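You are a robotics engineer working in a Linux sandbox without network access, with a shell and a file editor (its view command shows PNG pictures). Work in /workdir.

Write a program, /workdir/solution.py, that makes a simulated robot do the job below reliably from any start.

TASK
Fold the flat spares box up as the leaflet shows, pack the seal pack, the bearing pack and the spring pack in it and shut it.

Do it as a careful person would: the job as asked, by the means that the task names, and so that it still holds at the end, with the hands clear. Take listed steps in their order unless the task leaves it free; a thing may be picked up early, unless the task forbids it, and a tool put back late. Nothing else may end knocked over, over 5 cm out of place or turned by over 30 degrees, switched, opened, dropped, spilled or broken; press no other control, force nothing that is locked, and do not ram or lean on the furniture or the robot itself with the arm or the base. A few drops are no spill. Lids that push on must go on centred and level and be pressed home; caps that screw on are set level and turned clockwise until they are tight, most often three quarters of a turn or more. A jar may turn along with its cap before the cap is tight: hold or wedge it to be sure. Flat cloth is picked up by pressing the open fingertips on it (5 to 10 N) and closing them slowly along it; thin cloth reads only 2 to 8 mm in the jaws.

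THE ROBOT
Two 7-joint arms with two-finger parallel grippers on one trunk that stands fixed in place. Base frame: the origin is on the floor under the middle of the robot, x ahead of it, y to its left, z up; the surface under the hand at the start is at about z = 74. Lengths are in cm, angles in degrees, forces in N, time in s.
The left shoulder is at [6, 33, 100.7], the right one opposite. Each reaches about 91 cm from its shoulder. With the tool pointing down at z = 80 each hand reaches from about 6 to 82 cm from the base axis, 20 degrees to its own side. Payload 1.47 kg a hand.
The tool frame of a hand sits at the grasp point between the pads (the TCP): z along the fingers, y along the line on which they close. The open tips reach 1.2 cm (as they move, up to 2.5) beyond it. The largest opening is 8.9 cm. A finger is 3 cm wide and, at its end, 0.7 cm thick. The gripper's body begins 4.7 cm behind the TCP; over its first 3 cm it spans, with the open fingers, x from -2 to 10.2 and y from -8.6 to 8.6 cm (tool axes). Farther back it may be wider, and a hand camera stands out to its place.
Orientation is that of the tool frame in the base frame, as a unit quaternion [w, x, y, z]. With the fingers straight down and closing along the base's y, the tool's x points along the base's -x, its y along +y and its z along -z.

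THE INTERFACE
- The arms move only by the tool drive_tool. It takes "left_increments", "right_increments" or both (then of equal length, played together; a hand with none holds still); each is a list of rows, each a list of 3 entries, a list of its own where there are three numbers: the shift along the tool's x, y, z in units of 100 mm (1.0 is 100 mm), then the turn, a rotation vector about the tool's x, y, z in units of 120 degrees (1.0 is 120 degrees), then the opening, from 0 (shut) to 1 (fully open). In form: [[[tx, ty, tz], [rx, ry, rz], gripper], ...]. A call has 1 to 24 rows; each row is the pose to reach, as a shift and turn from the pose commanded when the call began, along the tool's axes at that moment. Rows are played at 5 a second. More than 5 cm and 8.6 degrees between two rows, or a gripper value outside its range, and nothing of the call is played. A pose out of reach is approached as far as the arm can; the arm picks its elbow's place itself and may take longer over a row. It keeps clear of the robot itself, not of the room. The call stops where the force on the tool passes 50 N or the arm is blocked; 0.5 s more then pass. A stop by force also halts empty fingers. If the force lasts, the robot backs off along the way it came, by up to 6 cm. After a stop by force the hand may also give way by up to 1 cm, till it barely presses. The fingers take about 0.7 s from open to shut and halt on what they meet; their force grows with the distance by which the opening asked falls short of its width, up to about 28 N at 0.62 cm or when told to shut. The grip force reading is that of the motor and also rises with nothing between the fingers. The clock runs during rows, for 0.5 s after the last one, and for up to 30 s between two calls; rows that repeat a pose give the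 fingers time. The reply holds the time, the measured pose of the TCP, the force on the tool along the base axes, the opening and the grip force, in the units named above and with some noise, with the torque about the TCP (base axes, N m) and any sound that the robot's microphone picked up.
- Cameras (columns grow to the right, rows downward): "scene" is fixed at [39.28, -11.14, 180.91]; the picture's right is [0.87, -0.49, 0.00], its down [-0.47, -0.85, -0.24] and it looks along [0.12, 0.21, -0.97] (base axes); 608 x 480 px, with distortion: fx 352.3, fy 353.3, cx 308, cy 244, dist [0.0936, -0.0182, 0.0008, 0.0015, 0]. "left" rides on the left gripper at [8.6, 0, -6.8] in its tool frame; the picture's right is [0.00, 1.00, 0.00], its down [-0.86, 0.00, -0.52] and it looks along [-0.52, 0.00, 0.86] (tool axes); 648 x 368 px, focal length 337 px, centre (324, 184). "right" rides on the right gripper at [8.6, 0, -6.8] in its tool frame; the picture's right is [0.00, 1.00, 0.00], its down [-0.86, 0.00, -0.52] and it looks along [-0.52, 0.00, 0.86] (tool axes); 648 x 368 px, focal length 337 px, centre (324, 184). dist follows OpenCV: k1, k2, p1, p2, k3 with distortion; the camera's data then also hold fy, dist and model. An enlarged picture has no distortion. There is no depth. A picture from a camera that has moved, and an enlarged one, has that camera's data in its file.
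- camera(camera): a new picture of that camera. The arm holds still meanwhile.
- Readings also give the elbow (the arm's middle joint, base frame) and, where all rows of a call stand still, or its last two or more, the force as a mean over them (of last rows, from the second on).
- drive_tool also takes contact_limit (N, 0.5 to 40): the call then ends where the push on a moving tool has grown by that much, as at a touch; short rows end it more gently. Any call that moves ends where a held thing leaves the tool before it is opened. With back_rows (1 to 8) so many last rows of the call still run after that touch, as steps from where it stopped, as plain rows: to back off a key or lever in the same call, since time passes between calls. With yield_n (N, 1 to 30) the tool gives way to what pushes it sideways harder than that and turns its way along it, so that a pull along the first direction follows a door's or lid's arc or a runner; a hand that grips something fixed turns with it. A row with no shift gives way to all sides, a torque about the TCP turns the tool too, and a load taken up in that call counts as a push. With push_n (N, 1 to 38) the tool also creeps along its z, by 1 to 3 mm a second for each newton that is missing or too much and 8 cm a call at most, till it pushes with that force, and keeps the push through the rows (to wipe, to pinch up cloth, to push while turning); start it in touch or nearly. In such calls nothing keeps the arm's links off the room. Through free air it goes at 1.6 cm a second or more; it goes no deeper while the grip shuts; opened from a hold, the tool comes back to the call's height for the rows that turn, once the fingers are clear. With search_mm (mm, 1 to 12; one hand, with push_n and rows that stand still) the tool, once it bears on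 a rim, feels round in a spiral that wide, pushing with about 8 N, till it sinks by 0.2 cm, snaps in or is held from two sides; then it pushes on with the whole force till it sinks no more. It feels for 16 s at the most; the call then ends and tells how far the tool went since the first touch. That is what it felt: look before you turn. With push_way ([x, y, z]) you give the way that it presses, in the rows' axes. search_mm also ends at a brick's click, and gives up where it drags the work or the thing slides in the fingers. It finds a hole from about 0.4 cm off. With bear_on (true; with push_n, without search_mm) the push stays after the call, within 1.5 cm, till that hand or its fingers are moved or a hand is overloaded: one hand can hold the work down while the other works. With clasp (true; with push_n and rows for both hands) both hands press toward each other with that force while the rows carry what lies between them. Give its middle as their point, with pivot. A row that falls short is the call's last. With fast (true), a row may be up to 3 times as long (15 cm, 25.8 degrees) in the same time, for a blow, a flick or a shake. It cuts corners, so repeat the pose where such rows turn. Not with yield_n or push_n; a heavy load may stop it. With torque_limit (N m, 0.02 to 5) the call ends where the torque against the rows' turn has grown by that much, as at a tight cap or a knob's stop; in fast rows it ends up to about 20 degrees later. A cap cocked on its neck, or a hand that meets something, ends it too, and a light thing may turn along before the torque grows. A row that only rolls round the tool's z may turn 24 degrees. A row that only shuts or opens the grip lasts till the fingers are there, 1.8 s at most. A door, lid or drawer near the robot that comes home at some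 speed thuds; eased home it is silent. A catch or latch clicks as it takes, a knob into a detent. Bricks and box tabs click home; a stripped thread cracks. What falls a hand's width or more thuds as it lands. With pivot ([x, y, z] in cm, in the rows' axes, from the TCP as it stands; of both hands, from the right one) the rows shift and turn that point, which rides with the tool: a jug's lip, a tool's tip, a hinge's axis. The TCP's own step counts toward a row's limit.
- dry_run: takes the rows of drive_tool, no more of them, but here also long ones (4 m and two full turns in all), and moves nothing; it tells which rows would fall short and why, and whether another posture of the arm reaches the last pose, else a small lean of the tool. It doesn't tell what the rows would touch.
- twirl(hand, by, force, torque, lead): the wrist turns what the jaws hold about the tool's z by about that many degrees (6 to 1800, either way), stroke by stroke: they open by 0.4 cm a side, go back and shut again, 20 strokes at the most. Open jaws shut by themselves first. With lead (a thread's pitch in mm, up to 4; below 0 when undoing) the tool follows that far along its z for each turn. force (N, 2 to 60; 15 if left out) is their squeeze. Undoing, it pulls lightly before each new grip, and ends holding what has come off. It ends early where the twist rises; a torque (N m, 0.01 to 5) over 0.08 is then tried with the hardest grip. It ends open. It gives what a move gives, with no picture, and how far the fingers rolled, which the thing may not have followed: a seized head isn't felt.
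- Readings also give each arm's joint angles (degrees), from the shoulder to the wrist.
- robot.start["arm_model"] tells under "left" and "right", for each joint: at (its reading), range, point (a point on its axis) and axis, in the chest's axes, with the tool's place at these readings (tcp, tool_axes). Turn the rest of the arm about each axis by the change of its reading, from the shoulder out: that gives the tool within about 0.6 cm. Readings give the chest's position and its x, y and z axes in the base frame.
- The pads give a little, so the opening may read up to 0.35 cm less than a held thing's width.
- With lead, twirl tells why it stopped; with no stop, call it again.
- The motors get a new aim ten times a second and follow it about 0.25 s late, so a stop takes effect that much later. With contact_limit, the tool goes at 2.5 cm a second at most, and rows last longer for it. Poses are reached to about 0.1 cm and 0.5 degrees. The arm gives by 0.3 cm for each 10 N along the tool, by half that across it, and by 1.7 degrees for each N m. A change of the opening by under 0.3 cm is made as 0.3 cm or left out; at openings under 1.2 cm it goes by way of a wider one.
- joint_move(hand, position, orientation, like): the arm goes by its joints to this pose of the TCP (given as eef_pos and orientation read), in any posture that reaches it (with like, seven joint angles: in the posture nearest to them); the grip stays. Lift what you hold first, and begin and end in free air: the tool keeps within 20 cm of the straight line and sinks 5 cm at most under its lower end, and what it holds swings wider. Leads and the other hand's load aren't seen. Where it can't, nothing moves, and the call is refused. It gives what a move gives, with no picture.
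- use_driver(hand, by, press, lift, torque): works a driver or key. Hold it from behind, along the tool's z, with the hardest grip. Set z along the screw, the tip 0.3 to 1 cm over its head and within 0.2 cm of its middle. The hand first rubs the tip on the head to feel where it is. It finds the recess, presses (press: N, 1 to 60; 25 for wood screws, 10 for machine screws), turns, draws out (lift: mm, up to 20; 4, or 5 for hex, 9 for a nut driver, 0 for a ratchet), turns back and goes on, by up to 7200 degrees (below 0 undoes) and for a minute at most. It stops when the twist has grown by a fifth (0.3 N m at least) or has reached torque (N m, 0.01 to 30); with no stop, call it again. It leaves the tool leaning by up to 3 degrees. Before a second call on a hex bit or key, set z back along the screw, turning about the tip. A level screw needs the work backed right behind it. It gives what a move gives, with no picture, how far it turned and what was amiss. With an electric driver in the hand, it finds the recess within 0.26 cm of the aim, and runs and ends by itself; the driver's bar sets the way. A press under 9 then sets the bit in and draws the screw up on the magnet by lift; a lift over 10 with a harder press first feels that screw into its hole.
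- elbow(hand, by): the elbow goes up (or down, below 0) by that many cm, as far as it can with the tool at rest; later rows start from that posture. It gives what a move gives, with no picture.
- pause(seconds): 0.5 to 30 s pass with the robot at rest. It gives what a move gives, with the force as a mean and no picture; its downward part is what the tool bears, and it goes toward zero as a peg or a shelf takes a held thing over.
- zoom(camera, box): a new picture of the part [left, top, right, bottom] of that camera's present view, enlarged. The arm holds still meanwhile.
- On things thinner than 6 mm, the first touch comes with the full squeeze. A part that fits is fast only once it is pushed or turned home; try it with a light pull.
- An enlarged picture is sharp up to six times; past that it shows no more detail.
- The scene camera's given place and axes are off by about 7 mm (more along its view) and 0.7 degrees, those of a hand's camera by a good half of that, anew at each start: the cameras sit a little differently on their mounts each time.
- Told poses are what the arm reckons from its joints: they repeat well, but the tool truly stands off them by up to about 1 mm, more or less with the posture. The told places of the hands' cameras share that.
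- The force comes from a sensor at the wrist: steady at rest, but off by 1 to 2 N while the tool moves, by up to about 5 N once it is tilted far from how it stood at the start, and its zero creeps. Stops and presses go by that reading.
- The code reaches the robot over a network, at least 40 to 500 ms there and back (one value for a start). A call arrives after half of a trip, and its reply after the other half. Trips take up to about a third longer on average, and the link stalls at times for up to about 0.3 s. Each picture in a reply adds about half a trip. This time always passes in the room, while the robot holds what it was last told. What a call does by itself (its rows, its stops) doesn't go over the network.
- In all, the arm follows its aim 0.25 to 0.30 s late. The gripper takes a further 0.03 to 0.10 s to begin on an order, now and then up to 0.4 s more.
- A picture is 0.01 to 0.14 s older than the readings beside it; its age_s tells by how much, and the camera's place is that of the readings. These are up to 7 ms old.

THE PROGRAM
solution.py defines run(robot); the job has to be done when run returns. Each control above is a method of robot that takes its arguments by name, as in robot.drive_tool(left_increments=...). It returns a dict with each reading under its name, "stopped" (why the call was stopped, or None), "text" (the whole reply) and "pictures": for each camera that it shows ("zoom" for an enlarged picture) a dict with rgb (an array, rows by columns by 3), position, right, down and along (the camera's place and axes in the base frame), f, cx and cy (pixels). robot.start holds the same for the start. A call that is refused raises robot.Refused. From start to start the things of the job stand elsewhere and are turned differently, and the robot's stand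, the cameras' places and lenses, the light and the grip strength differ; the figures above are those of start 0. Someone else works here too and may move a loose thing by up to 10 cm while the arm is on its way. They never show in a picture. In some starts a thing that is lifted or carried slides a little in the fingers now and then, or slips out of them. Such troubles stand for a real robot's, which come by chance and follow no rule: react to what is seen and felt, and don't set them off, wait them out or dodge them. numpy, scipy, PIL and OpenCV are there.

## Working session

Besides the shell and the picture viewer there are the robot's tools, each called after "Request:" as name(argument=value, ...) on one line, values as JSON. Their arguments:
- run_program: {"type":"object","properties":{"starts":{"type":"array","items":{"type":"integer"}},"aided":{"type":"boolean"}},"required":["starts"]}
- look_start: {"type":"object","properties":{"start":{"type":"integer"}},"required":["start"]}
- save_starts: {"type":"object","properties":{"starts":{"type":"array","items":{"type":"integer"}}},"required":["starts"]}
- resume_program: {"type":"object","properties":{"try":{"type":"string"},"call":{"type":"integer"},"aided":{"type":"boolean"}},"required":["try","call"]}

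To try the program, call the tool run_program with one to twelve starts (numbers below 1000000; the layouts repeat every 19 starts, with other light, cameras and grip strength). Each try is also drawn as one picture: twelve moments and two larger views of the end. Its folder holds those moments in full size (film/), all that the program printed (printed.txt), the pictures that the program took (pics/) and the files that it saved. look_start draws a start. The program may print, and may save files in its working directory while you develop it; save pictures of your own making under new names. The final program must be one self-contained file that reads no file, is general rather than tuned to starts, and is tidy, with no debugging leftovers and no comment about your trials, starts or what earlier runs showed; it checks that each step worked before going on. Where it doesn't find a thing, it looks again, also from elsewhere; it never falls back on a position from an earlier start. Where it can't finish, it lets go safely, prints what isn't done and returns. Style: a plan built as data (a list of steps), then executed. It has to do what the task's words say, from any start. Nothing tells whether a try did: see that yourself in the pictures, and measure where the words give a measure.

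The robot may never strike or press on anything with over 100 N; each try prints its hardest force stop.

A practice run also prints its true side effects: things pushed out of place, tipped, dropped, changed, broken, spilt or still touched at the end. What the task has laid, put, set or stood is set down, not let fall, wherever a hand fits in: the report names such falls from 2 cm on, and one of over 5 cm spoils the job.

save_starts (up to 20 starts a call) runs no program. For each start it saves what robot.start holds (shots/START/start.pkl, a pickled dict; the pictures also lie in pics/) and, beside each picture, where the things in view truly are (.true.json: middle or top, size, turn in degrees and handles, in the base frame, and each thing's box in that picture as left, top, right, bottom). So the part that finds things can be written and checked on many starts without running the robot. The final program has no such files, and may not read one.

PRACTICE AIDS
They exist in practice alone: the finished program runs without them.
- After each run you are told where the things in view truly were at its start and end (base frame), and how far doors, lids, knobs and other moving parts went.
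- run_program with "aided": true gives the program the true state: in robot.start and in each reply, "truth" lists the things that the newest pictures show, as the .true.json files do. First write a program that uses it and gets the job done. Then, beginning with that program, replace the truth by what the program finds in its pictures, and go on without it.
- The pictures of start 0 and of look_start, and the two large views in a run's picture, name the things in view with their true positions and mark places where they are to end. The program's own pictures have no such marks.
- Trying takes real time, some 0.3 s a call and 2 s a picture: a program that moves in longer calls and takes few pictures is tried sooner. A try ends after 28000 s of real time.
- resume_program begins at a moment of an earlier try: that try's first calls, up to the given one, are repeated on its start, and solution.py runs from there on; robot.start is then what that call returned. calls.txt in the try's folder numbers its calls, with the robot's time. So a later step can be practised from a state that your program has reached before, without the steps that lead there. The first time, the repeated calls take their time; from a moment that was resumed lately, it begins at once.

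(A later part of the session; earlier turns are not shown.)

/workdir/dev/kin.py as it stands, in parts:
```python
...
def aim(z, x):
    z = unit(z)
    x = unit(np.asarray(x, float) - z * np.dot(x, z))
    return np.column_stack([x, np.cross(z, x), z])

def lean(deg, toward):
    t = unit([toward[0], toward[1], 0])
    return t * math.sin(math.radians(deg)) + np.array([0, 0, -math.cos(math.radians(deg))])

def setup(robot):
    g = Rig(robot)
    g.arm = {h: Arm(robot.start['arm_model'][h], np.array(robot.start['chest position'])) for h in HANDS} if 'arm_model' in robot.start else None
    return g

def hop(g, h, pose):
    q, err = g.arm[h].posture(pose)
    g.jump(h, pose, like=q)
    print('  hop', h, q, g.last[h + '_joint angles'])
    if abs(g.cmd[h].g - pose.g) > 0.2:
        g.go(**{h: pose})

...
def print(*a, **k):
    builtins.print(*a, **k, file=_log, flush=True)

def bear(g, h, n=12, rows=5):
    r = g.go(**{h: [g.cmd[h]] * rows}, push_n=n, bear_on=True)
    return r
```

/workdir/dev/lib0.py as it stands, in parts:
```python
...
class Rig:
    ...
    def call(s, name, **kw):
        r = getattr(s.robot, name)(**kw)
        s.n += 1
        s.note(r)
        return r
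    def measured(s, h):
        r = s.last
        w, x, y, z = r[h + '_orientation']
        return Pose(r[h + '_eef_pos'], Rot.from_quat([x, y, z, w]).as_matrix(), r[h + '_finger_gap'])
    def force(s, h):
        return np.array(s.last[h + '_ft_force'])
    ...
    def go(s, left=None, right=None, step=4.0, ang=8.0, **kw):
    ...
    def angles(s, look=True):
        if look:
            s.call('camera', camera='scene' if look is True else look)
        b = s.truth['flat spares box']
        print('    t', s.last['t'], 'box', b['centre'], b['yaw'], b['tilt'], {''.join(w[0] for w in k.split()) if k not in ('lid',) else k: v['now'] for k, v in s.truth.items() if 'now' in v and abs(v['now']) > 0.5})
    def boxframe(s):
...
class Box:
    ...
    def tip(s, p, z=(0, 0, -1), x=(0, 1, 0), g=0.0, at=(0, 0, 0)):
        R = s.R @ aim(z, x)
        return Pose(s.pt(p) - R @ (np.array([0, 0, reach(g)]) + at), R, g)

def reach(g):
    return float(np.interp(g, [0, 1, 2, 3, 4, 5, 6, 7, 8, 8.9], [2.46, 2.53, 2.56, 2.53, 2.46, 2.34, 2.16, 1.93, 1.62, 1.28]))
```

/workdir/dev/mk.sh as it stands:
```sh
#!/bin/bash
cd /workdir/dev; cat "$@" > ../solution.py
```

Request:
run_program(starts=[11], aided=true)

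```text
start 11: the program ran to its end; ended at 64 s after 44 calls; force stops 0; side effects: sb box is still touched; picture: runs/006_start11/film.png
truly, at the start (base frame, cm): flat spares box middle [54.4, 5.1, 74.1], turned -93.0 degrees; seal pack middle [58.8, 29.8, 74.9], turned 98.0 degrees; flat spares box inside top [54.6, 5.1, 74.3], turned -93.0 degrees; bearing pack middle [60.4, -21.6, 74.9], turned 26.0 degrees; spring pack middle [72.3, -16.5, 74.9], turned -169.0 degrees; flat spares box left front ear middle [46.1, 18.1, 74.1], turned to -0.0 degrees (shut 90.0, open 0.0); flat spares box left side middle [55.1, 17.6, 74.1], turned to 0.0 degrees (shut 90.0, open 0.0); flat spares box front wall middle [45.6, 5.6, 74.1], turned to -0.0 degrees (shut 90.0, open 0.0); flat spares box wall top middle [42.9, 5.7, 74.1], turned to -0.0 degrees (shut 90.0, open 0.0); flat spares box inner wall middle [40.2, 5.9, 74.1], turned to -0.0 degrees (shut 90.0, open 0.0); flat spares box left back ear middle [63.9, 17.1, 74.1], turned to 0.0 degrees (shut 90.0, open 0.0); flat spares box back wall middle [63.2, 4.6, 74.1], turned to -0.0 degrees (shut 90.0, open 0.0); flat spares box left lid wing middle [72.4, 15.6, 74.1], turned to 0.0 degrees (shut 90.0, open 0.0); flat spares box right front ear middle [44.8, -6.9, 74.1], turned to -0.0 degrees (shut 90.0, open 0.0); flat spares box right side middle [53.7, -7.4, 74.1], turned to 0.0 degrees (shut 90.0, open 0.0); flat spares box lid middle [71.5, 4.2, 74.1], turned to -0.0 degrees (shut 90.0, open 0.0)
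truly, at the end (base frame, cm): flat spares box middle [54.7, 5.4, 74.1], turned -93.0 degrees; seal pack middle [58.8, 29.8, 74.9], turned 98.0 degrees; flat spares box inside top [54.9, 5.4, 74.3], turned -93.0 degrees; bearing pack middle [60.4, -21.6, 74.9], turned 26.0 degrees; spring pack middle [72.3, -16.5, 74.9], turned -169.0 degrees; flat spares box left side middle [55.4, 17.9, 74.1], turned to -0.0 degrees (shut 90.0, open 0.0); flat spares box right side middle [54.0, -7.2, 74.2], turned to 0.0 degrees (shut 90.0, open 0.0); flat spares box left front ear middle [46.4, 18.4, 74.2], turned to 0.0 degrees (shut 90.0, open 0.0); flat spares box left back ear middle [64.1, 17.5, 74.2], turned to 0.0 degrees (shut 90.0, open 0.0); flat spares box front wall middle [45.9, 5.9, 74.2], turned to 0.0 degrees (shut 90.0, open 0.0); flat spares box back wall middle [63.5, 4.9, 74.1], turned to 0.0 degrees (shut 90.0, open 0.0); flat spares box right back ear middle [62.8, -7.6, 74.2], turned to 0.0 degrees (shut 90.0, open 0.0); flat spares box right front ear middle [45.0, -6.7, 74.2], turned to 0.0 degrees (shut 90.0, open 0.0); flat spares box wall top middle [43.1, 6.0, 74.2], turned to -0.0 degrees (shut 90.0, open 0.0); flat spares box inner wall middle [40.5, 6.2, 74.2], turned to -0.0 degrees (shut 90.0, open 0.0); flat spares box lid middle [71.8, 4.5, 74.2], turned to -0.0 degrees (shut 90.0, open 0.0)
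truly, parts that move: flat spares box left front ear turns from 90 (shut) to 0 (open) degrees: -0 at the start, -0 to -0 on the way, 0 at the end; flat spares box left side turns from 90 (shut) to 0 (open) degrees: 0 at the start, 0 to 0 on the way, -0 at the end; flat spares box front wall turns from 90 (shut) to 0 (open) degrees: -0 at the start, -0 to -0 on the way, 0 at the end; flat spares box wall top turns from 90 (shut) to 0 (open) degrees: -0 at the start, -0 to -0 on the way, -0 at the end; flat spares box inner wall turns from 90 (shut) to 0 (open) degrees: -0 at the start, -0 to -0 on the way, -0 at the end; flat spares box left back ear turns from 90 (shut) to 0 (open) degrees: 0 at the start, 0 to 0 on the way, 0 at the end; flat spares box back wall turns from 90 (shut) to 0 (open) degrees: -0 at the start, -0 to -0 on the way, 0 at the end; flat spares box left lid wing turns from 90 (shut) to 0 (open) degrees: 0 at the start, 0 to 0 on the way, 0 at the end
```

```bash
/workdir/dev/lg
```

```text
runs/006_start11
  hop left [ 13.49  12.35  -0.27 115.8    0.08  51.85   9.79] [14.0, 12.5, -0.9, 115.7, 0.3, 51.9, 9.5]
  hop right [ 29.34  21.39   2.14 106.05  16.35  45.12  23.82] [28.3, 21.3, 3.3, 106.1, 15.8, 44.9, 24.1]
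t: 14.4
left_eef_pos: [55.33, 21.29, 77.56]
left_orientation: [0.0, 1.0, -0.029, 0.0]
left_ft_force: [-0.2, -0.4, -0.2]
left_mean force: [-0.31, -0.38, -0.2]
left_torque: [0.06, -0.03, -0.01]
left_finger_gap: 0.0
left_grasp_force: 22.3
left_joint angles: [13.9, 24.0, -0.6, 120.0, 0.4, 36.1, 9.7]
left_elbow: [22.2, 28.99, 125.3]
right_eef_pos: [54.36, 0.78, 76.67]
right_orientation: [-0.133, 0.991, -0.03, 0.007]
right_ft_force: [-3.6, -3.4, 13.9]
right_mean force: [-3.37, -3.21, 11.4]
right_still pressing with: 15
right_torque: [-0.07, 0.02, -0.01]
right_finger_gap: 0.0
right_grasp_force: 23.1
right_joint angles: [27.4, 34.0, 5.4, 108.4, 18.9, 29.9, 19.3]
right_elbow: [24.19, -22.99, 122.08]
right joints allow a turn about the tool's z of: [180.0, -240.0]
chest position: [-0.03, -0.02, 100.7]
chest axes: [[1.0, 0.0, 0.0003], [0.0, 1.0, 0.0001], [-0.0003, -0.0001, 1.0]]
-15.90 [-15.84  -0.03   0.1 ] F [0.28 0.32 0.5 ] Fr [ 3.68 -2.99 14.1 ] [54.36, 0.78, 76.67]
-15.82 [-15.79   0.02   0.18] F [-0.16 -0.71  1.7 ] Fr [ 3.76 -2.58 13.8 ] [54.36, 0.79, 76.67]
-15.74 [-15.74   0.01   0.22] F [-0.64  0.66  2.7 ] Fr [ 3.89 -3.08 13.8 ] [54.37, 0.79, 76.67]
-15.66 [-15.66  -0.     0.27] F [-1.37 -0.48  3.2 ] Fr [ 3.77 -2.78 13.6 ] [54.37, 0.79, 76.67]
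-15.58 [-15.62   0.01   0.26] F [-1.84 -1.11  4.3 ] Fr [ 3.47 -2.7  13.5 ] [54.37, 0.79, 76.67]
-15.50 [-15.55   0.03   0.26] F [-1.94 -1.02  4.2 ] Fr [ 3.47 -2.7  13.8 ] [54.37, 0.79, 76.67]
-15.42 [-15.4    0.06   0.27] F [-1.91  0.09  4.1 ] Fr [ 3.57 -2.79 13.7 ] [54.37, 0.79, 76.67]
-15.34 [-15.4    0.06   0.27] F [-1.81  0.09  4.1 ] Fr [ 3.37 -2.81 13.5 ] [54.37, 0.79, 76.67]
-15.26 [-15.25   0.05   0.29] F [-2.   -0.12  3.7 ] Fr [ 3.37 -2.81 13.6 ] [54.37, 0.79, 76.67]
-15.18 [-15.25   0.05   0.29] F [-2.   -0.02  3.6 ] Fr [ 3.47 -2.7  13.9 ] [54.37, 0.79, 76.67]
-15.10 [-15.09   0.04   0.3 ] F [-1.83  0.39  3.5 ] Fr [ 2.97 -2.73 13.8 ] [54.37, 0.79, 76.67]
up 0.10 [-15.02  -0.01   0.29] F [-0.75  0.76  2.2 ] Fr [ 3.56 -2.59 13.7 ] [54.38, 0.79, 76.67]
up 0.20 [-15.    -0.05   0.28] F [-0.01  0.2   0.5 ] Fr [ 3.38 -2.91 13.7 ] [54.38, 0.79, 76.67]
up 0.40 [-15.05  -0.01   0.53] F [0.49 0.23 0.  ] Fr [ 3.17 -2.72 13.4 ] [54.38, 0.8, 76.67]
up 0.70 [-15.     0.01   0.78] F [ 0.42 -0.28 -0.2 ] Fr [ 3.69 -3.19 14.  ] [54.38, 0.8, 76.67]
up 1.00 [-14.98  -0.     1.09] F [ 0.41 -0.08 -0.3 ] Fr [ 3.71 -3.49 13.9 ] [54.38, 0.8, 76.67]
    t 37.4 box [54.7, 5.4, 74.1] -93.0 0 {}
-15.90 [-15.89  -0.01   0.2 ] F [-0.29 -0.12  1.2 ] Fr [ 3.47 -2.8  13.8 ] [54.39, 0.81, 76.67]
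-15.82 [-15.84   0.     0.2 ] F [-0.52 -1.43  3.  ] Fr [ 3.17 -2.82 13.6 ] [54.39, 0.82, 76.67]
-15.74 [-15.78   0.04   0.27] F [-1.64 -1.    3.8 ] Fr [ 3.27 -2.81 13.7 ] [54.39, 0.82, 76.67]
-15.66 [-15.78   0.05   0.28] F [-1.75 -0.9   4.  ] Fr [ 3.15 -2.52 13.5 ] [54.39, 0.82, 76.67]
-15.58 [-15.63   0.04   0.37] F [-1.6   0.01  3.  ] Fr [ 3.36 -2.61 13.5 ] [54.4, 0.82, 76.67]
-15.50 [-15.6    0.06   0.35] F [-2.13 -1.23  4.4 ] Fr [ 3.38 -2.91 13.4 ] [54.4, 0.82, 76.67]
-15.42 [-15.51   0.07   0.31] F [-1.9  -0.11  4.2 ] Fr [ 3.35 -2.51 13.4 ] [54.4, 0.82, 76.67]
-15.34 [-15.39   0.07   0.35] F [-2.1  -0.02  4.  ] Fr [ 4.21 -3.46 15.3 ] [54.4, 0.82, 76.66]
-15.26 [-15.38   0.07   0.34] F [-2.01  0.08  4.2 ] Fr [ 4.34 -3.95 15.7 ] [54.4, 0.82, 76.66]
-15.18 [-15.25   0.09   0.34] F [-2.   -0.12  4.3 ] Fr [ 4.43 -3.84 15.6 ] [54.4, 0.82, 76.66]
-15.10 [-15.1    0.09   0.35] F [-2.4  -0.14  4.4 ] Fr [ 4.24 -3.96 15.6 ] [54.41, 0.82, 76.66]
up 0.10 [-15.03   0.02   0.35] F [-1.24  0.63  2.7 ] Fr [ 4.22 -3.66 15.4 ] [54.41, 0.82, 76.66]
up 0.20 [-15.03   0.03   0.34] F [-1.15  0.73  2.7 ] Fr [ 4.15 -4.06 15.2 ] [54.41, 0.83, 76.66]
up 0.40 [-15.03  -0.02   0.53] F [-0.12  0.39  0.2 ] Fr [ 4.25 -4.06 15.5 ] [54.41, 0.83, 76.66]
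up 0.70 [-14.97   0.02   0.89] F [ 0.11 -0.09  0.1 ] Fr [ 3.93 -3.77 15.4 ] [54.41, 0.82, 76.66]
up 1.00 [-14.95  -0.02   1.12] F [-0.18 -0.41  0.2 ] Fr [ 4.01 -3.47 15.4 ] [54.41, 0.83, 76.66]
    t 62.5 box [54.7, 5.4, 74.1] -93.0 0 {}
```

```bash
cd /workdir/dev; cat > e5.py << 'EOF'
def run(robot):
    g = setup(robot)
    B = g.boxframe()
    hop(g,'left',B.tip([-16.3,0,12]))
    zr = lean(15,[-1,0,0])
    hop(g,'right',B.tip([6,0,12],z=zr))
    g.go(left=B.tip([-16.3,0,3]), right=B.tip([6,0,0.6],z=zr))
    r=bear(g,'right',20)
    g.angles(); B=g.boxframe()
    for name,z,x,gp,at,h in (('pad6',lean(6,[1,0,0]),[0,1,0],6,[0,3,0],0.0),('pad15',lean(15,[1,0,0]),[0,1,0],6,[0,3,0],0.08),('narrow',[0,0,-1],[-1,0,0],0,[-1.5,0,0],0.0),('narrow-10',lean(-10,[1,0,0]),[-1,0,0],0,[-1.5,0,0],0.0)):
        at=np.array(at,float)
        if name.startswith('pad'):
            if (aim(z,x)@at)[0]>0: at=-at
        def rep(tag):
            m=g.measured('left'); tip=B.R.T@(m.p+m.R@(at+[0,0,reach(gp)])-B.c)
            print(tag, tip, 'F', B.R.T@g.force('left'))
        print(name)
        g.go(left=B.tip([-15.8,0,2],z=z,x=x,g=gp,at=at))
        for X in (-15.6,-15.3,-15.15,-15.0,-14.88,-14.76):
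            P=B.tip([X,0,h],z=z,x=x,g=gp,at=at)
            g.go(left=[P,P]); rep(f'{X:.2f}')
        for dz in (0.15,0.4,0.7,1.0,1.5):
            P=B.tip([X+dz*dz/10,0,h+dz],z=z,x=x,g=gp,at=at)
            g.go(left=[P,P]); rep(f'up {dz:.2f}')
        g.angles()
        g.go(left=B.tip([-15.8,0,2],z=z,x=x,g=gp,at=at))
        g.angles(); B=g.boxframe()
EOF
./mk.sh lib0.py kin.py e5.py
```

```text
(no output)
```

Request:
run_program(starts=[11], aided=true)

```text
start 11: the program ran to its end; ended at 94 s after 67 calls; force stops 0; side effects: sb box is still touched; picture: runs/007_start11/film.png
truly, at the start (base frame, cm): flat spares box middle [54.4, 5.1, 74.1], turned -93.0 degrees; seal pack middle [58.8, 29.8, 74.9], turned 98.0 degrees; flat spares box inside top [54.6, 5.1, 74.3], turned -93.0 degrees; bearing pack middle [60.4, -21.6, 74.9], turned 26.0 degrees; spring pack middle [72.3, -16.5, 74.9], turned -169.0 degrees; flat spares box left front ear middle [46.1, 18.1, 74.1], turned to -0.0 degrees (shut 90.0, open 0.0); flat spares box left side middle [55.1, 17.6, 74.1], turned to 0.0 degrees (shut 90.0, open 0.0); flat spares box front wall middle [45.6, 5.6, 74.1], turned to -0.0 degrees (shut 90.0, open 0.0); flat spares box wall top middle [42.9, 5.7, 74.1], turned to -0.0 degrees (shut 90.0, open 0.0); flat spares box inner wall middle [40.2, 5.9, 74.1], turned to -0.0 degrees (shut 90.0, open 0.0); flat spares box left back ear middle [63.9, 17.1, 74.1], turned to 0.0 degrees (shut 90.0, open 0.0); flat spares box back wall middle [63.2, 4.6, 74.1], turned to -0.0 degrees (shut 90.0, open 0.0); flat spares box left lid wing middle [72.4, 15.6, 74.1], turned to 0.0 degrees (shut 90.0, open 0.0); flat spares box right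 front ear middle [44.8, -6.9, 74.1], turned to -0.0 degrees (shut 90.0, open 0.0); flat spares box right side middle [53.7, -7.4, 74.1], turned to 0.0 degrees (shut 90.0, open 0.0); flat spares box lid middle [71.5, 4.2, 74.1], turned to -0.0 degrees (shut 90.0, open 0.0)
truly, at the end (base frame, cm): flat spares box middle [54.8, 5.6, 74.1], turned -93.0 degrees; seal pack middle [58.8, 29.8, 74.9], turned 98.0 degrees; flat spares box inside top [55.0, 5.6, 74.3], turned -93.0 degrees; bearing pack middle [60.4, -21.6, 74.9], turned 26.0 degrees; spring pack middle [72.3, -16.5, 74.9], turned -169.0 degrees; flat spares box left side middle [55.5, 18.2, 74.2], turned to 0.7 degrees (shut 90.0, open 0.0); flat spares box right side middle [54.2, -6.9, 74.2], turned to 0.0 degrees (shut 90.0, open 0.0); flat spares box left back ear middle [64.2, 17.7, 74.2], turned to 0.0 degrees (shut 90.0, open 0.0); flat spares box left front ear middle [46.5, 18.6, 74.2], turned to 0.0 degrees (shut 90.0, open 0.0); flat spares box right back ear middle [63.0, -7.4, 74.2], turned to 0.0 degrees (shut 90.0, open 0.0); flat spares box right front ear middle [45.2, -6.5, 74.2], turned to -0.0 degrees (shut 90.0, open 0.0); flat spares box front wall middle [46.0, 6.0, 74.2], turned to 0.0 degrees (shut 90.0, open 0.0); flat spares box back wall middle [63.7, 5.2, 74.1], turned to 0.0 degrees (shut 90.0, open 0.0); flat spares box wall top middle [43.3, 6.2, 74.2], turned to -0.0 degrees (shut 90.0, open 0.0); flat spares box inner wall middle [40.6, 6.3, 74.1], turned to -0.0 degrees (shut 90.0, open 0.0); flat spares box right lid wing middle [71.7, -6.7, 74.2], turned to 0.0 degrees (shut 90.0, open 0.0)
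truly, parts that move: flat spares box left front ear turns from 90 (shut) to 0 (open) degrees: -0 at the start, -0 to -0 on the way, 0 at the end; flat spares box left side turns from 90 (shut) to 0 (open) degrees: 0 at the start, 0 to 8.9 on the way, 0.7 at the end; flat spares box front wall turns from 90 (shut) to 0 (open) degrees: -0 at the start, -0 to -0 on the way, 0 at the end; flat spares box wall top turns from 90 (shut) to 0 (open) degrees: -0 at the start, -0 to -0 on the way, -0 at the end; flat spares box inner wall turns from 90 (shut) to 0 (open) degrees: -0 at the start, -0 to -0 on the way, -0 at the end; flat spares box left back ear turns from 90 (shut) to 0 (open) degrees: 0 at the start, 0 to 0 on the way, 0 at the end; flat spares box back wall turns from 90 (shut) to 0 (open) degrees: -0 at the start, -0 to -0 on the way, 0 at the end; flat spares box left lid wing turns from 90 (shut) to 0 (open) degrees: 0 at the start, 0 to 0 on the way, 0 at the end
```

```bash
/workdir/dev/lg
```

```text
runs/007_start11
  hop left [ 13.49  12.35  -0.27 115.8    0.08  51.85   9.79] [15.9, 12.4, -2.8, 115.7, 0.9, 51.9, 9.5]
  hop right [ 27.72  19.47   2.02 108.74  16.97  44.8   21.6 ] [27.4, 19.5, 2.5, 108.8, 16.3, 44.7, 22.2]
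    t 14.6 box [54.7, 5.4, 74.1] -93.0 0 {}
pad6
-15.60 [-15.67  -0.03   0.03] F [ 1.34 -0.72  1.7 ]
-15.30 [-15.36  -0.02   0.02] F [-0.37 -0.52  1.9 ]
-15.15 [-15.24  -0.05   0.01] F [-0.88 -0.35  2.2 ]
-15.00 [-15.13  -0.04   0.01] F [-1.09 -0.16  2.3 ]
-14.88 [-14.97  -0.04   0.01] F [-1.2  -0.07  2.6 ]
-14.76 [-14.94  -0.03   0.01] F [-2.31  0.16  2.2 ]
up 0.15 [-14.94  -0.03   0.01] F [-2.55  0.75  0.7 ]
up 0.40 [-14.94  -0.04   0.29] F [-2.17  1.07 -0.4 ]
up 0.70 [-14.92  -0.07   0.48] F [-1.96  0.99 -1.  ]
up 1.00 [-14.7   -0.04   0.89] F [ 0.33 -0.58  0.  ]
up 1.50 [-14.57  -0.05   1.41] F [ 0.5   0.03 -0.3 ]
    t 32.7 box [54.8, 5.5, 74.1] -93.0 0 {}
    t 34.5 box [54.8, 5.5, 74.1] -93.0 0 {}
pad15
-15.60 [-15.71  -0.01   0.1 ] F [0.28 0.31 1.  ]
-15.30 [-15.46  -0.05   0.09] F [-0.77 -0.54  1.9 ]
-15.15 [-15.24  -0.04   0.11] F [-0.49 -0.22  2.  ]
-15.00 [-15.15  -0.02   0.09] F [-0.59 -0.23  1.8 ]
-14.88 [-15.02  -0.05   0.12] F [-0.48 -0.32  1.8 ]
-14.76 [-14.89  -0.04   0.13] F [-0.56 -0.83  2.1 ]
up 0.15 [-14.88  -0.08   0.12] F [-0.67 -0.53 -0.2 ]
up 0.40 [-14.8   -0.03   0.46] F [ 1.09  0.25 -0.4 ]
up 0.70 [-14.79  -0.04   0.72] F [ 0.9  -0.05 -0.4 ]
up 1.00 [-14.69  -0.03   1.04] F [ 1.22 -0.34 -0.7 ]
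up 1.50 [-14.56  -0.05   1.47] F [ 0.79  0.24 -0.9 ]
    t 51.6 box [54.8, 5.5, 74.1] -93.0 0 {'ls': 1.1}
    t 53.4 box [54.8, 5.5, 74.1] -93.0 0 {'ls': 1.1}
narrow
-15.60 [-15.67   0.09   0.  ] F [-0.72  0.46  2.3 ]
-15.30 [-15.35  -0.02   0.  ] F [-1.58 -0.38  3.  ]
-15.15 [-15.23  -0.09  -0.01] F [-1.66 -0.88  3.  ]
-15.00 [-15.03  -0.05   0.  ] F [-1.46 -0.77  3.2 ]
-14.88 [-14.99  -0.03   0.  ] F [-1.66 -0.88  3.3 ]
-14.76 [-14.99  -0.03   0.  ] F [-3.1  -0.06  2.9 ]
up 0.15 [-14.99  -0.03   0.  ] F [-2.76  1.06  0.9 ]
up 0.40 [-14.99  -0.03   0.18] F [-2.83  0.46 -0.9 ]
up 0.70 [-14.97  -0.04   0.46] F [-3.47  1.23 -1.6 ]
up 1.00 [-14.96  -0.1    0.69] F [-3.36  1.13 -1.7 ]
up 1.50 [-14.6   -0.05   1.38] F [ 0.41 -0.28 -0.5 ]
    t 72.3 box [54.8, 5.6, 74.1] -93.0 0 {}
    t 74.1 box [54.8, 5.6, 74.1] -93.0 0 {}
narrow-10
-15.60 [-15.68  -0.04  -0.  ] F [-0.18 -0.31  2.4 ]
-15.30 [-15.37  -0.04  -0.01] F [-1.4  -0.07  2.7 ]
-15.15 [-15.27  -0.05  -0.  ] F [-1.3   0.03  2.6 ]
-15.00 [-15.08  -0.04  -0.  ] F [-1.05 -0.95  2.9 ]
-14.88 [-14.97  -0.07  -0.01] F [-1.69 -0.19  2.7 ]
-14.76 [-14.97  -0.07  -0.01] F [-2.8  -0.04  2.8 ]
up 0.15 [-14.97  -0.07   0.  ] F [-2.56  1.07  0.9 ]
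up 0.40 [-14.97  -0.07   0.2 ] F [-3.21  0.14  0.  ]
up 0.70 [-14.95  -0.08   0.46] F [-2.92  0.25 -0.8 ]
up 1.00 [-14.71  -0.05   0.87] F [-0.01  0.1   0.2 ]
up 1.50 [-14.58  -0.07   1.45] F [0.  0.  0.1]
    t 91.2 box [54.8, 5.6, 74.1] -93.0 0 {'ls': 0.7}
    t 93.1 box [54.8, 5.6, 74.1] -93.0 0 {'ls': 0.7}
```

```bash
cd /workdir/dev; cat > e6.py << 'EOF'
def run(robot):
    g = setup(robot)
    B = g.boxframe()
    z,x,at=[0,0,-1],[-1,0,0],np.array([-1.5,0,0])
    T=lambda X,h: B.tip([X,0,h],z=z,x=x,at=at)
    hop(g,'left',T(-16,12))
    zr = lean(15,[-1,0,0])
    hop(g,'right',B.tip([7,0,12],z=zr))
    g.go(left=T(-16,2), right=B.tip([7,0,0.6],z=zr))
    r=bear(g,'right',20)
    g.angles(); B=g.boxframe()
    def rep(tag):
        m=g.measured('left'); tip=B.R.T@(m.p+m.R@(at+[0,0,reach(0)])-B.c)
        print(tag, tip, 'F', B.R.T@np.array(g.last.get('left_mean force',g.force('left'))))
    g.go(left=[T(-15.5,0.0),T(-14.4,0.0),T(-14.4,0.0),T(-14.4,0.0)],step=0.5); rep('pre')
    def arc(th,r,off=0):
        t=math.radians(th)
        return T(-10.15-r*math.cos(t)-off*math.sin(t),r*math.sin(t)-off*math.cos(t))
    for th,r in ((5,4.25),(10,4.2),(15,4.1),(20,4.0),(30,4.0),(45,4.0)):
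        g.go(left=[arc(th,r)]*4,step=0.5); rep(f'th {th}')
        if th>=15: g.angles()
    g.go(left=T(-16,2.8)); rep('rel'); g.angles()
    for th in (70,90,105,120,135,150):
        P=arc(th,4.0,0.15) if th>=90 else T(-10.15-4.8*math.cos(math.radians(th))-0.15,3)
        g.go(left=[P]*4,step=1); rep(f'th {th}'); g.angles()
        g.go(left=[arc(min(th,110),4.0,0.15),T(-15.5,3.0)],step=2); rep('rel'); g.angles()
    g.call('pause',seconds=10); g.angles()
    g.call('pause',seconds=30); g.angles()
    g.call('pause',seconds=30); g.angles()
EOF
./mk.sh lib0.py kin.py e6.py
```

```text
(no output)
```

Request:
run_program(starts=[11], aided=true)

```text
start 11: the program ran to its end; ended at 147 s after 50 calls; force stops 0; side effects: sb box is still touched; picture: runs/008_start11/film.png
truly, at the start (base frame, cm): flat spares box middle [54.4, 5.1, 74.1], turned -93.0 degrees; seal pack middle [58.8, 29.8, 74.9], turned 98.0 degrees; flat spares box inside top [54.6, 5.1, 74.3], turned -93.0 degrees; bearing pack middle [60.4, -21.6, 74.9], turned 26.0 degrees; spring pack middle [72.3, -16.5, 74.9], turned -169.0 degrees; flat spares box left front ear middle [46.1, 18.1, 74.1], turned to -0.0 degrees (shut 90.0, open 0.0); flat spares box left side middle [55.1, 17.6, 74.1], turned to 0.0 degrees (shut 90.0, open 0.0); flat spares box front wall middle [45.6, 5.6, 74.1], turned to -0.0 degrees (shut 90.0, open 0.0); flat spares box wall top middle [42.9, 5.7, 74.1], turned to -0.0 degrees (shut 90.0, open 0.0); flat spares box inner wall middle [40.2, 5.9, 74.1], turned to -0.0 degrees (shut 90.0, open 0.0); flat spares box left back ear middle [63.9, 17.1, 74.1], turned to 0.0 degrees (shut 90.0, open 0.0); flat spares box back wall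 middle [63.2, 4.6, 74.1], turned to -0.0 degrees (shut 90.0, open 0.0); flat spares box left lid wing middle [72.4, 15.6, 74.1], turned to 0.0 degrees (shut 90.0, open 0.0); flat spares box right front ear middle [44.8, -6.9, 74.1], turned to -0.0 degrees (shut 90.0, open 0.0); flat spares box right side middle [53.7, -7.4, 74.1], turned to 0.0 degrees (shut 90.0, open 0.0); flat spares box lid middle [71.5, 4.2, 74.1], turned to -0.0 degrees (shut 90.0, open 0.0)
truly, at the end (base frame, cm): flat spares box middle [54.9, 5.6, 74.1], turned -93.0 degrees; seal pack middle [58.8, 29.8, 74.9], turned 98.0 degrees; flat spares box inside top [55.1, 5.6, 74.3], turned -93.0 degrees; bearing pack middle [60.4, -21.6, 74.9], turned 26.0 degrees; spring pack middle [72.3, -16.5, 74.9], turned -169.0 degrees; flat spares box right side middle [54.3, -6.9, 74.2], turned to 0.0 degrees (shut 90.0, open 0.0); flat spares box left side middle [55.6, 18.1, 74.8], turned to 15.7 degrees (shut 90.0, open 0.0); flat spares box right back ear middle [63.1, -7.3, 74.2], turned to 0.0 degrees (shut 90.0, open 0.0); flat spares box right front ear middle [45.3, -6.4, 74.2], turned to -0.0 degrees (shut 90.0, open 0.0); flat spares box left front ear middle [46.6, 18.5, 74.8], turned to -0.0 degrees (shut 90.0, open 0.0); flat spares box left back ear middle [64.3, 17.6, 74.8], turned to 0.0 degrees (shut 90.0, open 0.0); flat spares box back wall middle [63.7, 5.2, 74.1], turned to 0.0 degrees (shut 90.0, open 0.0); flat spares box front wall middle [46.1, 6.1, 74.2], turned to 0.0 degrees (shut 90.0, open 0.0); flat spares box wall top middle [43.4, 6.2, 74.2], turned to -0.0 degrees (shut 90.0, open 0.0); flat spares box inner wall middle [40.7, 6.4, 74.1], turned to -0.0 degrees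 (shut 90.0, open 0.0); flat spares box right lid wing middle [71.7, -6.7, 74.2], turned to 0.0 degrees (shut 90.0, open 0.0)
truly, parts that move: flat spares box left front ear turns from 90 (shut) to 0 (open) degrees: -0 at the start, -0 to -0 on the way, -0 at the end; flat spares box left side turns from 90 (shut) to 0 (open) degrees: 0 at the start, 0 to 38.5 on the way, 15.7 at the end; flat spares box front wall turns from 90 (shut) to 0 (open) degrees: -0 at the start, -0 to -0 on the way, 0 at the end; flat spares box wall top turns from 90 (shut) to 0 (open) degrees: -0 at the start, -0 to -0 on the way, -0 at the end; flat spares box inner wall turns from 90 (shut) to 0 (open) degrees: -0 at the start, -0 to -0 on the way, -0 at the end; flat spares box left back ear turns from 90 (shut) to 0 (open) degrees: 0 at the start, 0 to 0 on the way, 0 at the end; flat spares box back wall turns from 90 (shut) to 0 (open) degrees: -0 at the start, -0 to -0 on the way, 0 at the end; flat spares box left lid wing turns from 90 (shut) to 0 (open) degrees: 0 at the start, 0 to 0 on the way, 0 at the end
```

```bash
/workdir/dev/lg
```

```text
runs/008_start11
  hop left [ 12.18  12.    -0.3  116.28   0.08  51.72  98.44] [12.5, 12.0, -0.5, 116.2, 0.1, 51.9, 98.5]
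  hop right [ 26.9   18.56   1.95 110.01  17.26  44.68  20.47] [26.2, 18.5, 2.8, 110.1, 16.8, 44.5, 21.0]
    t 15.6 box [54.7, 5.4, 74.1] -93.0 0 {}
pre [-14.97   0.03   0.02] F [-5.91  0.29  0.72]
th 5 [-14.95   0.03   0.21] F [-6.54 -0.26 -0.61]
th 10 [-14.91   0.05   0.57] F [-7.37  0.4  -1.09]
th 15 [-14.87   0.05   0.86] F [-9.18  0.18 -1.24]
    t 24.5 box [54.8, 5.4, 74.1] -93.0 0 {'ls': 10.2}
th 20 [-14.8    0.07   1.16] F [-10.94  -0.08  -1.09]
    t 26.9 box [54.8, 5.4, 74.1] -93.0 0 {'ls': 14.0}
th 30 [-14.56   0.1    1.88] F [-11.08   0.13   0.39]
    t 29.4 box [54.8, 5.4, 74.1] -93.0 0 {'ls': 23.2}
th 45 [-13.91   0.11   2.98] F [-11.75  -1.14   4.45]
    t 32.2 box [54.8, 5.4, 74.1] -93.0 0 {'ls': 38.5}
rel [-15.99   0.02   2.79] F [ 0.3  -0.08  0.1 ]
    t 34.1 box [54.8, 5.4, 74.1] -93.0 0 {'ls': 15.7}
th 70 [-11.96   0.01   3.01] F [ 0.12  0.01 -0.26]
    t 37.3 box [54.8, 5.4, 74.1] -93.0 0 {'ls': 15.7}
rel [-15.48  -0.02   3.01] F [0.3  0.02 0.2 ]
    t 39.5 box [54.8, 5.4, 74.1] -93.0 0 {'ls': 15.7}
th 90 [-10.3    0.02   4.01] F [ 0.66 -0.2  -0.05]
    t 42.8 box [54.8, 5.4, 74.1] -93.0 0 {'ls': 15.7}
rel [-15.57   0.03   2.99] F [ 0.4  -0.08 -0.2 ]
    t 45.4 box [54.8, 5.4, 74.1] -93.0 0 {'ls': 15.7}
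th 105 [-9.29  0.01  3.85] F [ 0.1  -0.18 -0.27]
    t 48.9 box [54.8, 5.4, 74.1] -93.0 0 {'ls': 15.7}
rel [-15.52  -0.01   2.98] F [ 0.7   0.04 -0.1 ]
    t 51.5 box [54.8, 5.4, 74.1] -93.0 0 {'ls': 15.7}
th 120 [-8.32 -0.01  3.5 ] F [ 0.47  0.04 -0.24]
    t 55.3 box [54.8, 5.5, 74.1] -93.0 0 {'ls': 15.7}
rel [-15.5    0.01   3.01] F [ 0.11 -0.29 -0.5 ]
    t 57.8 box [54.8, 5.5, 74.1] -93.0 0 {'ls': 15.7}
th 135 [-7.47  0.02  2.92] F [ 0.12  0.04 -0.2 ]
    t 61.8 box [54.8, 5.5, 74.1] -93.0 0 {'ls': 15.7}
rel [-15.51  -0.03   2.96] F [-0.01  0.2  -0.1 ]
    t 64.4 box [54.9, 5.5, 74.1] -93.0 0 {'ls': 15.7}
th 150 [-6.79  0.01  2.13] F [ 0.   -0.05  0.03]
    t 68.4 box [54.9, 5.5, 74.1] -93.0 0 {'ls': 15.7}
rel [-15.57   0.07   3.03] F [ 0.11 -0.29  0.2 ]
    t 71.3 box [54.9, 5.5, 74.1] -93.0 0 {'ls': 15.7}
    t 82.8 box [54.9, 5.5, 74.1] -93.0 0 {'ls': 15.7}
    t 114.3 box [54.9, 5.6, 74.1] -93.0 0 {'ls': 15.7}
    t 145.8 box [54.9, 5.6, 74.1] -93.0 0 {'ls': 15.7}
```

```bash
cd /workdir/dev; cat > e6.py << 'EOF'
def run(robot):
    g = setup(robot)
    B = g.boxframe()
    z,x,at=[0,0,-1],[-1,0,0],np.array([-1.5,0,0])
    T=lambda X,h: B.tip([X,0,h],z=z,x=x,at=at)
    hop(g,'left',T(-16,12))
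    zr = lean(15,[-1,0,0])
    hop(g,'right',B.tip([7,0,12],z=zr))
    g.go(left=T(-16,2), right=B.tip([7,0,0.6],z=zr))
    r=bear(g,'right',20)
    g.angles(); B=g.boxframe()
    def rep(tag):
        m=g.measured('left'); tip=B.R.T@(m.p+m.R@(at+[0,0,reach(0)])-B.c)
        print(tag, tip, 'F', B.R.T@np.array(g.last.get('left_mean force',g.force('left'))))
    g.go(left=[T(-15.5,0.0),T(-14.4,0.0),T(-14.4,0.0)],step=0.5); rep('pre')
    def arc(th,r,off=0):
        t=math.radians(th)
        return T(-10.15-r*math.cos(t)-off*math.sin(t),r*math.sin(t)-off*math.cos(t))
    def lift(th,pre):
        t=math.radians(th)
        return T(-10.15-4.8*math.cos(t)+pre,4.8*math.sin(t)*0.85)
    g.go(left=[lift(8,0.6),lift(16,0.6),lift(24,0.6),lift(32,0.5),lift(32,0.5),lift(32,0.5)],step=0.5); rep('32'); g.angles()
    for X in (-13.2,-12.5,-11.5):
        g.go(left=[T(X,2.6)]*4,step=0.5); rep(f'X {X}'); g.angles()
    g.go(left=T(-15.5,2.0)); rep('rel'); g.angles()
    for th in (90,105,120,135,150):
        P=arc(th,3.6,0.15)
        g.go(left=[T(-10.5,3.0)]+[P]*4,step=1); rep(f'th {th}'); g.angles()
        g.go(left=[arc(min(th,110),3.6,0.15),T(-14.5,3.0)],step=2); rep('rel'); g.angles()
    g.call('pause',seconds=10); g.angles()
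    g.call('pause',seconds=30); g.angles()
    g.call('pause',seconds=30); g.angles()
EOF
./mk.sh lib0.py kin.py e6.py
```

```text
(no output)
```

Request:
run_program(starts=[11], aided=true)

```text
start 11: the program ran to its end; ended at 137 s after 44 calls; force stops 0; side effects: sb box is still touched; picture: runs/009_start11/film.png
truly, at the start (base frame, cm): flat spares box middle [54.4, 5.1, 74.1], turned -93.0 degrees; seal pack middle [58.8, 29.8, 74.9], turned 98.0 degrees; flat spares box inside top [54.6, 5.1, 74.3], turned -93.0 degrees; bearing pack middle [60.4, -21.6, 74.9], turned 26.0 degrees; spring pack middle [72.3, -16.5, 74.9], turned -169.0 degrees; flat spares box left front ear middle [46.1, 18.1, 74.1], turned to -0.0 degrees (shut 90.0, open 0.0); flat spares box left side middle [55.1, 17.6, 74.1], turned to 0.0 degrees (shut 90.0, open 0.0); flat spares box front wall middle [45.6, 5.6, 74.1], turned to -0.0 degrees (shut 90.0, open 0.0); flat spares box wall top middle [42.9, 5.7, 74.1], turned to -0.0 degrees (shut 90.0, open 0.0); flat spares box inner wall middle [40.2, 5.9, 74.1], turned to -0.0 degrees (shut 90.0, open 0.0); flat spares box left back ear middle [63.9, 17.1, 74.1], turned to 0.0 degrees (shut 90.0, open 0.0); flat spares box back wall middle [63.2, 4.6, 74.1], turned to -0.0 degrees (shut 90.0, open 0.0); flat spares box left lid wing middle [72.4, 15.6, 74.1], turned to 0.0 degrees (shut 90.0, open 0.0); flat spares box right front ear middle [44.8, -6.9, 74.1], turned to -0.0 degrees (shut 90.0, open 0.0); flat spares box right side middle [53.7, -7.4, 74.1], turned to 0.0 degrees (shut 90.0, open 0.0); flat spares box lid middle [71.5, 4.2, 74.1], turned to -0.0 degrees (shut 90.0, open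 0.0)
truly, at the end (base frame, cm): flat spares box middle [55.1, 5.4, 74.1], turned -93.0 degrees; seal pack middle [58.8, 29.8, 74.9], turned 98.0 degrees; flat spares box inside top [55.2, 5.4, 74.3], turned -93.0 degrees; bearing pack middle [60.4, -21.6, 74.9], turned 26.0 degrees; spring pack middle [72.3, -16.5, 74.9], turned -169.0 degrees; flat spares box right side middle [54.4, -7.1, 74.2], turned to 0.0 degrees (shut 90.0, open 0.0); flat spares box left side middle [55.8, 17.8, 75.0], turned to 19.9 degrees (shut 90.0, open 0.0); flat spares box left front ear middle [46.8, 18.3, 75.0], turned to -0.0 degrees (shut 90.0, open 0.0); flat spares box right back ear middle [63.1, -7.6, 74.2], turned to 0.0 degrees (shut 90.0, open 0.0); flat spares box right front ear middle [45.4, -6.6, 74.2], turned to -0.0 degrees (shut 90.0, open 0.0); flat spares box left back ear middle [64.5, 17.3, 75.0], turned to 0.0 degrees (shut 90.0, open 0.0); flat spares box front wall middle [46.2, 5.9, 74.2], turned to 0.0 degrees (shut 90.0, open 0.0); flat spares box back wall middle [63.9, 4.9, 74.1], turned to 0.0 degrees (shut 90.0, open 0.0); flat spares box wall top middle [43.5, 6.0, 74.2], turned to -0.0 degrees (shut 90.0, open 0.0); flat spares box inner wall middle [40.8, 6.2, 74.2], turned to -0.0 degrees (shut 90.0, open 0.0); flat spares box right lid wing middle [71.8, -7.0, 74.2], turned to 0.0 degrees (shut 90.0, open 0.0)
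truly, parts that move: flat spares box left front ear turns from 90 (shut) to 0 (open) degrees: -0 at the start, -0 to -0 on the way, -0 at the end; flat spares box left side turns from 90 (shut) to 0 (open) degrees: 0 at the start, 0 to 42.9 on the way, 19.9 at the end; flat spares box front wall turns from 90 (shut) to 0 (open) degrees: -0 at the start, -0 to -0 on the way, 0 at the end; flat spares box wall top turns from 90 (shut) to 0 (open) degrees: -0 at the start, -0 to -0 on the way, -0 at the end; flat spares box inner wall turns from 90 (shut) to 0 (open) degrees: -0 at the start, -0 to -0 on the way, -0 at the end; flat spares box left back ear turns from 90 (shut) to 0 (open) degrees: 0 at the start, 0 to 0 on the way, 0 at the end; flat spares box back wall turns from 90 (shut) to 0 (open) degrees: -0 at the start, -0 to -0 on the way, 0 at the end; flat spares box left lid wing turns from 90 (shut) to 0 (open) degrees: 0 at the start, 0 to 0 on the way, 0 at the end
```

```bash
/workdir/dev/lg
```

```text
runs/009_start11
  hop left [ 12.18  12.    -0.3  116.28   0.08  51.72  98.44] [12.5, 12.0, -0.5, 116.2, 0.1, 51.9, 98.5]
  hop right [ 26.9   18.56   1.95 110.01  17.26  44.68  20.47] [25.4, 18.5, 3.6, 110.1, 16.6, 44.4, 20.8]
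    t 15.8 box [54.7, 5.4, 74.1] -93.0 0 {}
pre [-14.94   0.03   0.02] F [-5.67 -0.79  0.7 ]
32 [-14.49   0.05   2.08] F [-9.56 -0.97  0.56]
    t 22.1 box [54.8, 5.4, 74.1] -93.0 0 {'ls': 25.5}
X -13.2 [-14.16   0.1    2.69] F [-11.74  -1.38   3.13]
    t 24.7 box [54.8, 5.4, 74.1] -93.0 0 {'ls': 33.5}
X -12.5 [-13.79   0.28   2.95] F [-16.24  -2.04   7.85]
    t 27.3 box [54.9, 5.2, 74.1] -94.0 0 {'ls': 37.4}
X -11.5 [-13.1    0.51   3.39] F [-21.24  -3.3   15.38]
    t 29.9 box [55.0, 4.9, 74.1] -94.0 0 {'ls': 42.9}
rel [-15.55   0.02   2.04] F [0.28 0.31 0.3 ]
    t 32.0 box [55.0, 5.1, 74.1] -94.0 0 {'ls': 19.9}
th 90 [-10.32   0.04   3.61] F [ 0.18 -0.19  0.04]
    t 35.5 box [55.0, 5.1, 74.1] -94.0 0 {'ls': 19.9}
rel [-14.49   0.02   2.99] F [ 0.39  0.12 -0.1 ]
    t 37.9 box [55.0, 5.1, 74.1] -94.0 0 {'ls': 19.9}
th 105 [-9.4   0.02  3.47] F [ 0.44 -0.08 -0.11]
    t 41.3 box [55.0, 5.1, 74.1] -94.0 0 {'ls': 19.9}
rel [-14.46   0.     2.99] F [ 0.39  0.22 -0.2 ]
    t 43.7 box [55.0, 5.1, 74.1] -94.0 0 {'ls': 19.9}
th 120 [-8.49  0.02  3.19] F [ 0.12  0.16 -0.07]
    t 47.2 box [55.0, 5.2, 74.1] -93.0 0 {'ls': 19.9}
rel [-14.55   0.03   3.01] F [ 0.39  0.12 -0.2 ]
    t 49.6 box [55.0, 5.2, 74.1] -93.0 0 {'ls': 19.9}
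th 135 [-7.75  0.01  2.61] F [ 0.59 -0.24 -0.2 ]
    t 53.2 box [55.0, 5.2, 74.1] -93.0 0 {'ls': 19.9}
rel [-14.54  -0.01   2.95] F [ 0.51 -0.17  0.1 ]
    t 55.5 box [55.0, 5.2, 74.1] -93.0 0 {'ls': 19.9}
th 150 [-7.14  0.01  1.89] F [ 0.48  0.03 -0.12]
    t 59.3 box [55.0, 5.2, 74.1] -93.0 0 {'ls': 19.9}
rel [-14.54   0.02   3.01] F [ 0.4  -0.08 -0.1 ]
    t 61.9 box [55.1, 5.2, 74.1] -93.0 0 {'ls': 19.9}
    t 73.4 box [55.1, 5.3, 74.1] -93.0 0 {'ls': 19.9}
    t 104.9 box [55.1, 5.3, 74.1] -93.0 0 {'ls': 19.9}
    t 136.4 box [55.1, 5.4, 74.1] -93.0 0 {'ls': 19.9}
```

```bash
cd /workdir/dev; python3 - << 'EOF'
s=open('e6.py').read()
a=s.index("    def lift"); b=s.index("    for th in (90,")
s=s[:a]+"""    g.go(left=[arc(t,4.3) for t in (6,12,20,30,40,50,60,60,60)],step=0.6); rep('60'); g.angles()
    g.go(left=[arc(60,5.0),T(-15.5,3.0),T(-15.5,0.5)]); rep('rel'); g.angles()
    g.go(left=[T(-11.5,0.8)]*3,step=0.5); rep('push'); g.angles()
"""+s[b:]
s=s.replace("[T(-10.5,3.0)]+","[T(-10.8,2.0)]+").replace("T(-14.5,3.0)","T(-14.5,2.5)")
open('e6.py','w').write(s)
EOF
./mk.sh lib0.py kin.py e6.py
```

```text
(no output)
```

Request:
run_program(starts=[11], aided=true)

```text
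start 11: the program ran to its end; ended at 134 s after 40 calls; force stops 0; side effects: sb box is still touched; picture: runs/010_start11/film.png
truly, at the start (base frame, cm): flat spares box middle [54.4, 5.1, 74.1], turned -93.0 degrees; seal pack middle [58.8, 29.8, 74.9], turned 98.0 degrees; flat spares box inside top [54.6, 5.1, 74.3], turned -93.0 degrees; bearing pack middle [60.4, -21.6, 74.9], turned 26.0 degrees; spring pack middle [72.3, -16.5, 74.9], turned -169.0 degrees; flat spares box left front ear middle [46.1, 18.1, 74.1], turned to -0.0 degrees (shut 90.0, open 0.0); flat spares box left side middle [55.1, 17.6, 74.1], turned to 0.0 degrees (shut 90.0, open 0.0); flat spares box front wall middle [45.6, 5.6, 74.1], turned to -0.0 degrees (shut 90.0, open 0.0); flat spares box wall top middle [42.9, 5.7, 74.1], turned to -0.0 degrees (shut 90.0, open 0.0); flat spares box inner wall middle [40.2, 5.9, 74.1], turned to -0.0 degrees (shut 90.0, open 0.0); flat spares box left back ear middle [63.9, 17.1, 74.1], turned to 0.0 degrees (shut 90.0, open 0.0); flat spares box back wall middle [63.2, 4.6, 74.1], turned to -0.0 degrees (shut 90.0, open 0.0); flat spares box left lid wing middle [72.4, 15.6, 74.1], turned to 0.0 degrees (shut 90.0, open 0.0); flat spares box right front ear middle [44.8, -6.9, 74.1], turned to -0.0 degrees (shut 90.0, open 0.0); flat spares box right side middle [53.7, -7.4, 74.1], turned to 0.0 degrees (shut 90.0, open 0.0); flat spares box lid middle [71.5, 4.2, 74.1], turned to -0.0 degrees (shut 90.0, open 0.0)
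truly, at the end (base frame, cm): flat spares box middle [54.9, 5.7, 74.1], turned -93.0 degrees; seal pack middle [58.8, 29.8, 74.9], turned 98.0 degrees; flat spares box inside top [55.1, 5.7, 74.3], turned -93.0 degrees; bearing pack middle [60.4, -21.6, 74.9], turned 26.0 degrees; spring pack middle [72.3, -16.5, 74.9], turned -169.0 degrees; flat spares box right side middle [54.3, -6.9, 74.2], turned to 0.0 degrees (shut 90.0, open 0.0); flat spares box left side middle [55.5, 18.2, 74.2], turned to 0.1 degrees (shut 90.0, open 0.0); flat spares box right back ear middle [63.0, -7.3, 74.2], turned to 0.0 degrees (shut 90.0, open 0.0); flat spares box left back ear middle [64.3, 17.8, 74.2], turned to 0.0 degrees (shut 90.0, open 0.0); flat spares box right front ear middle [45.3, -6.4, 74.2], turned to -0.0 degrees (shut 90.0, open 0.0); flat spares box left front ear middle [46.5, 18.6, 74.2], turned to 0.0 degrees (shut 90.0, open 0.0); flat spares box back wall middle [63.7, 5.2, 74.1], turned to 0.0 degrees (shut 90.0, open 0.0); flat spares box front wall middle [46.1, 6.1, 74.2], turned to 0.0 degrees (shut 90.0, open 0.0); flat spares box wall top middle [43.3, 6.2, 74.2], turned to -0.0 degrees (shut 90.0, open 0.0); flat spares box inner wall middle [40.7, 6.4, 74.1], turned to -0.0 degrees (shut 90.0, open 0.0); flat spares box right lid wing middle [71.7, -6.6, 74.2], turned to 0.0 degrees (shut 90.0, open 0.0)
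truly, parts that move: flat spares box left front ear turns from 90 (shut) to 0 (open) degrees: -0 at the start, -0 to -0 on the way, 0 at the end; flat spares box left side turns from 90 (shut) to 0 (open) degrees: 0 at the start, 0 to 0.1 on the way, 0.1 at the end; flat spares box front wall turns from 90 (shut) to 0 (open) degrees: -0 at the start, -0 to -0 on the way, 0 at the end; flat spares box wall top turns from 90 (shut) to 0 (open) degrees: -0 at the start, -0 to -0 on the way, -0 at the end; flat spares box inner wall turns from 90 (shut) to 0 (open) degrees: -0 at the start, -0 to -0 on the way, -0 at the end; flat spares box left back ear turns from 90 (shut) to 0 (open) degrees: 0 at the start, 0 to 0 on the way, 0 at the end; flat spares box back wall turns from 90 (shut) to 0 (open) degrees: -0 at the start, -0 to -0 on the way, 0 at the end; flat spares box left lid wing turns from 90 (shut) to 0 (open) degrees: 0 at the start, 0 to 0 on the way, 0 at the end
```

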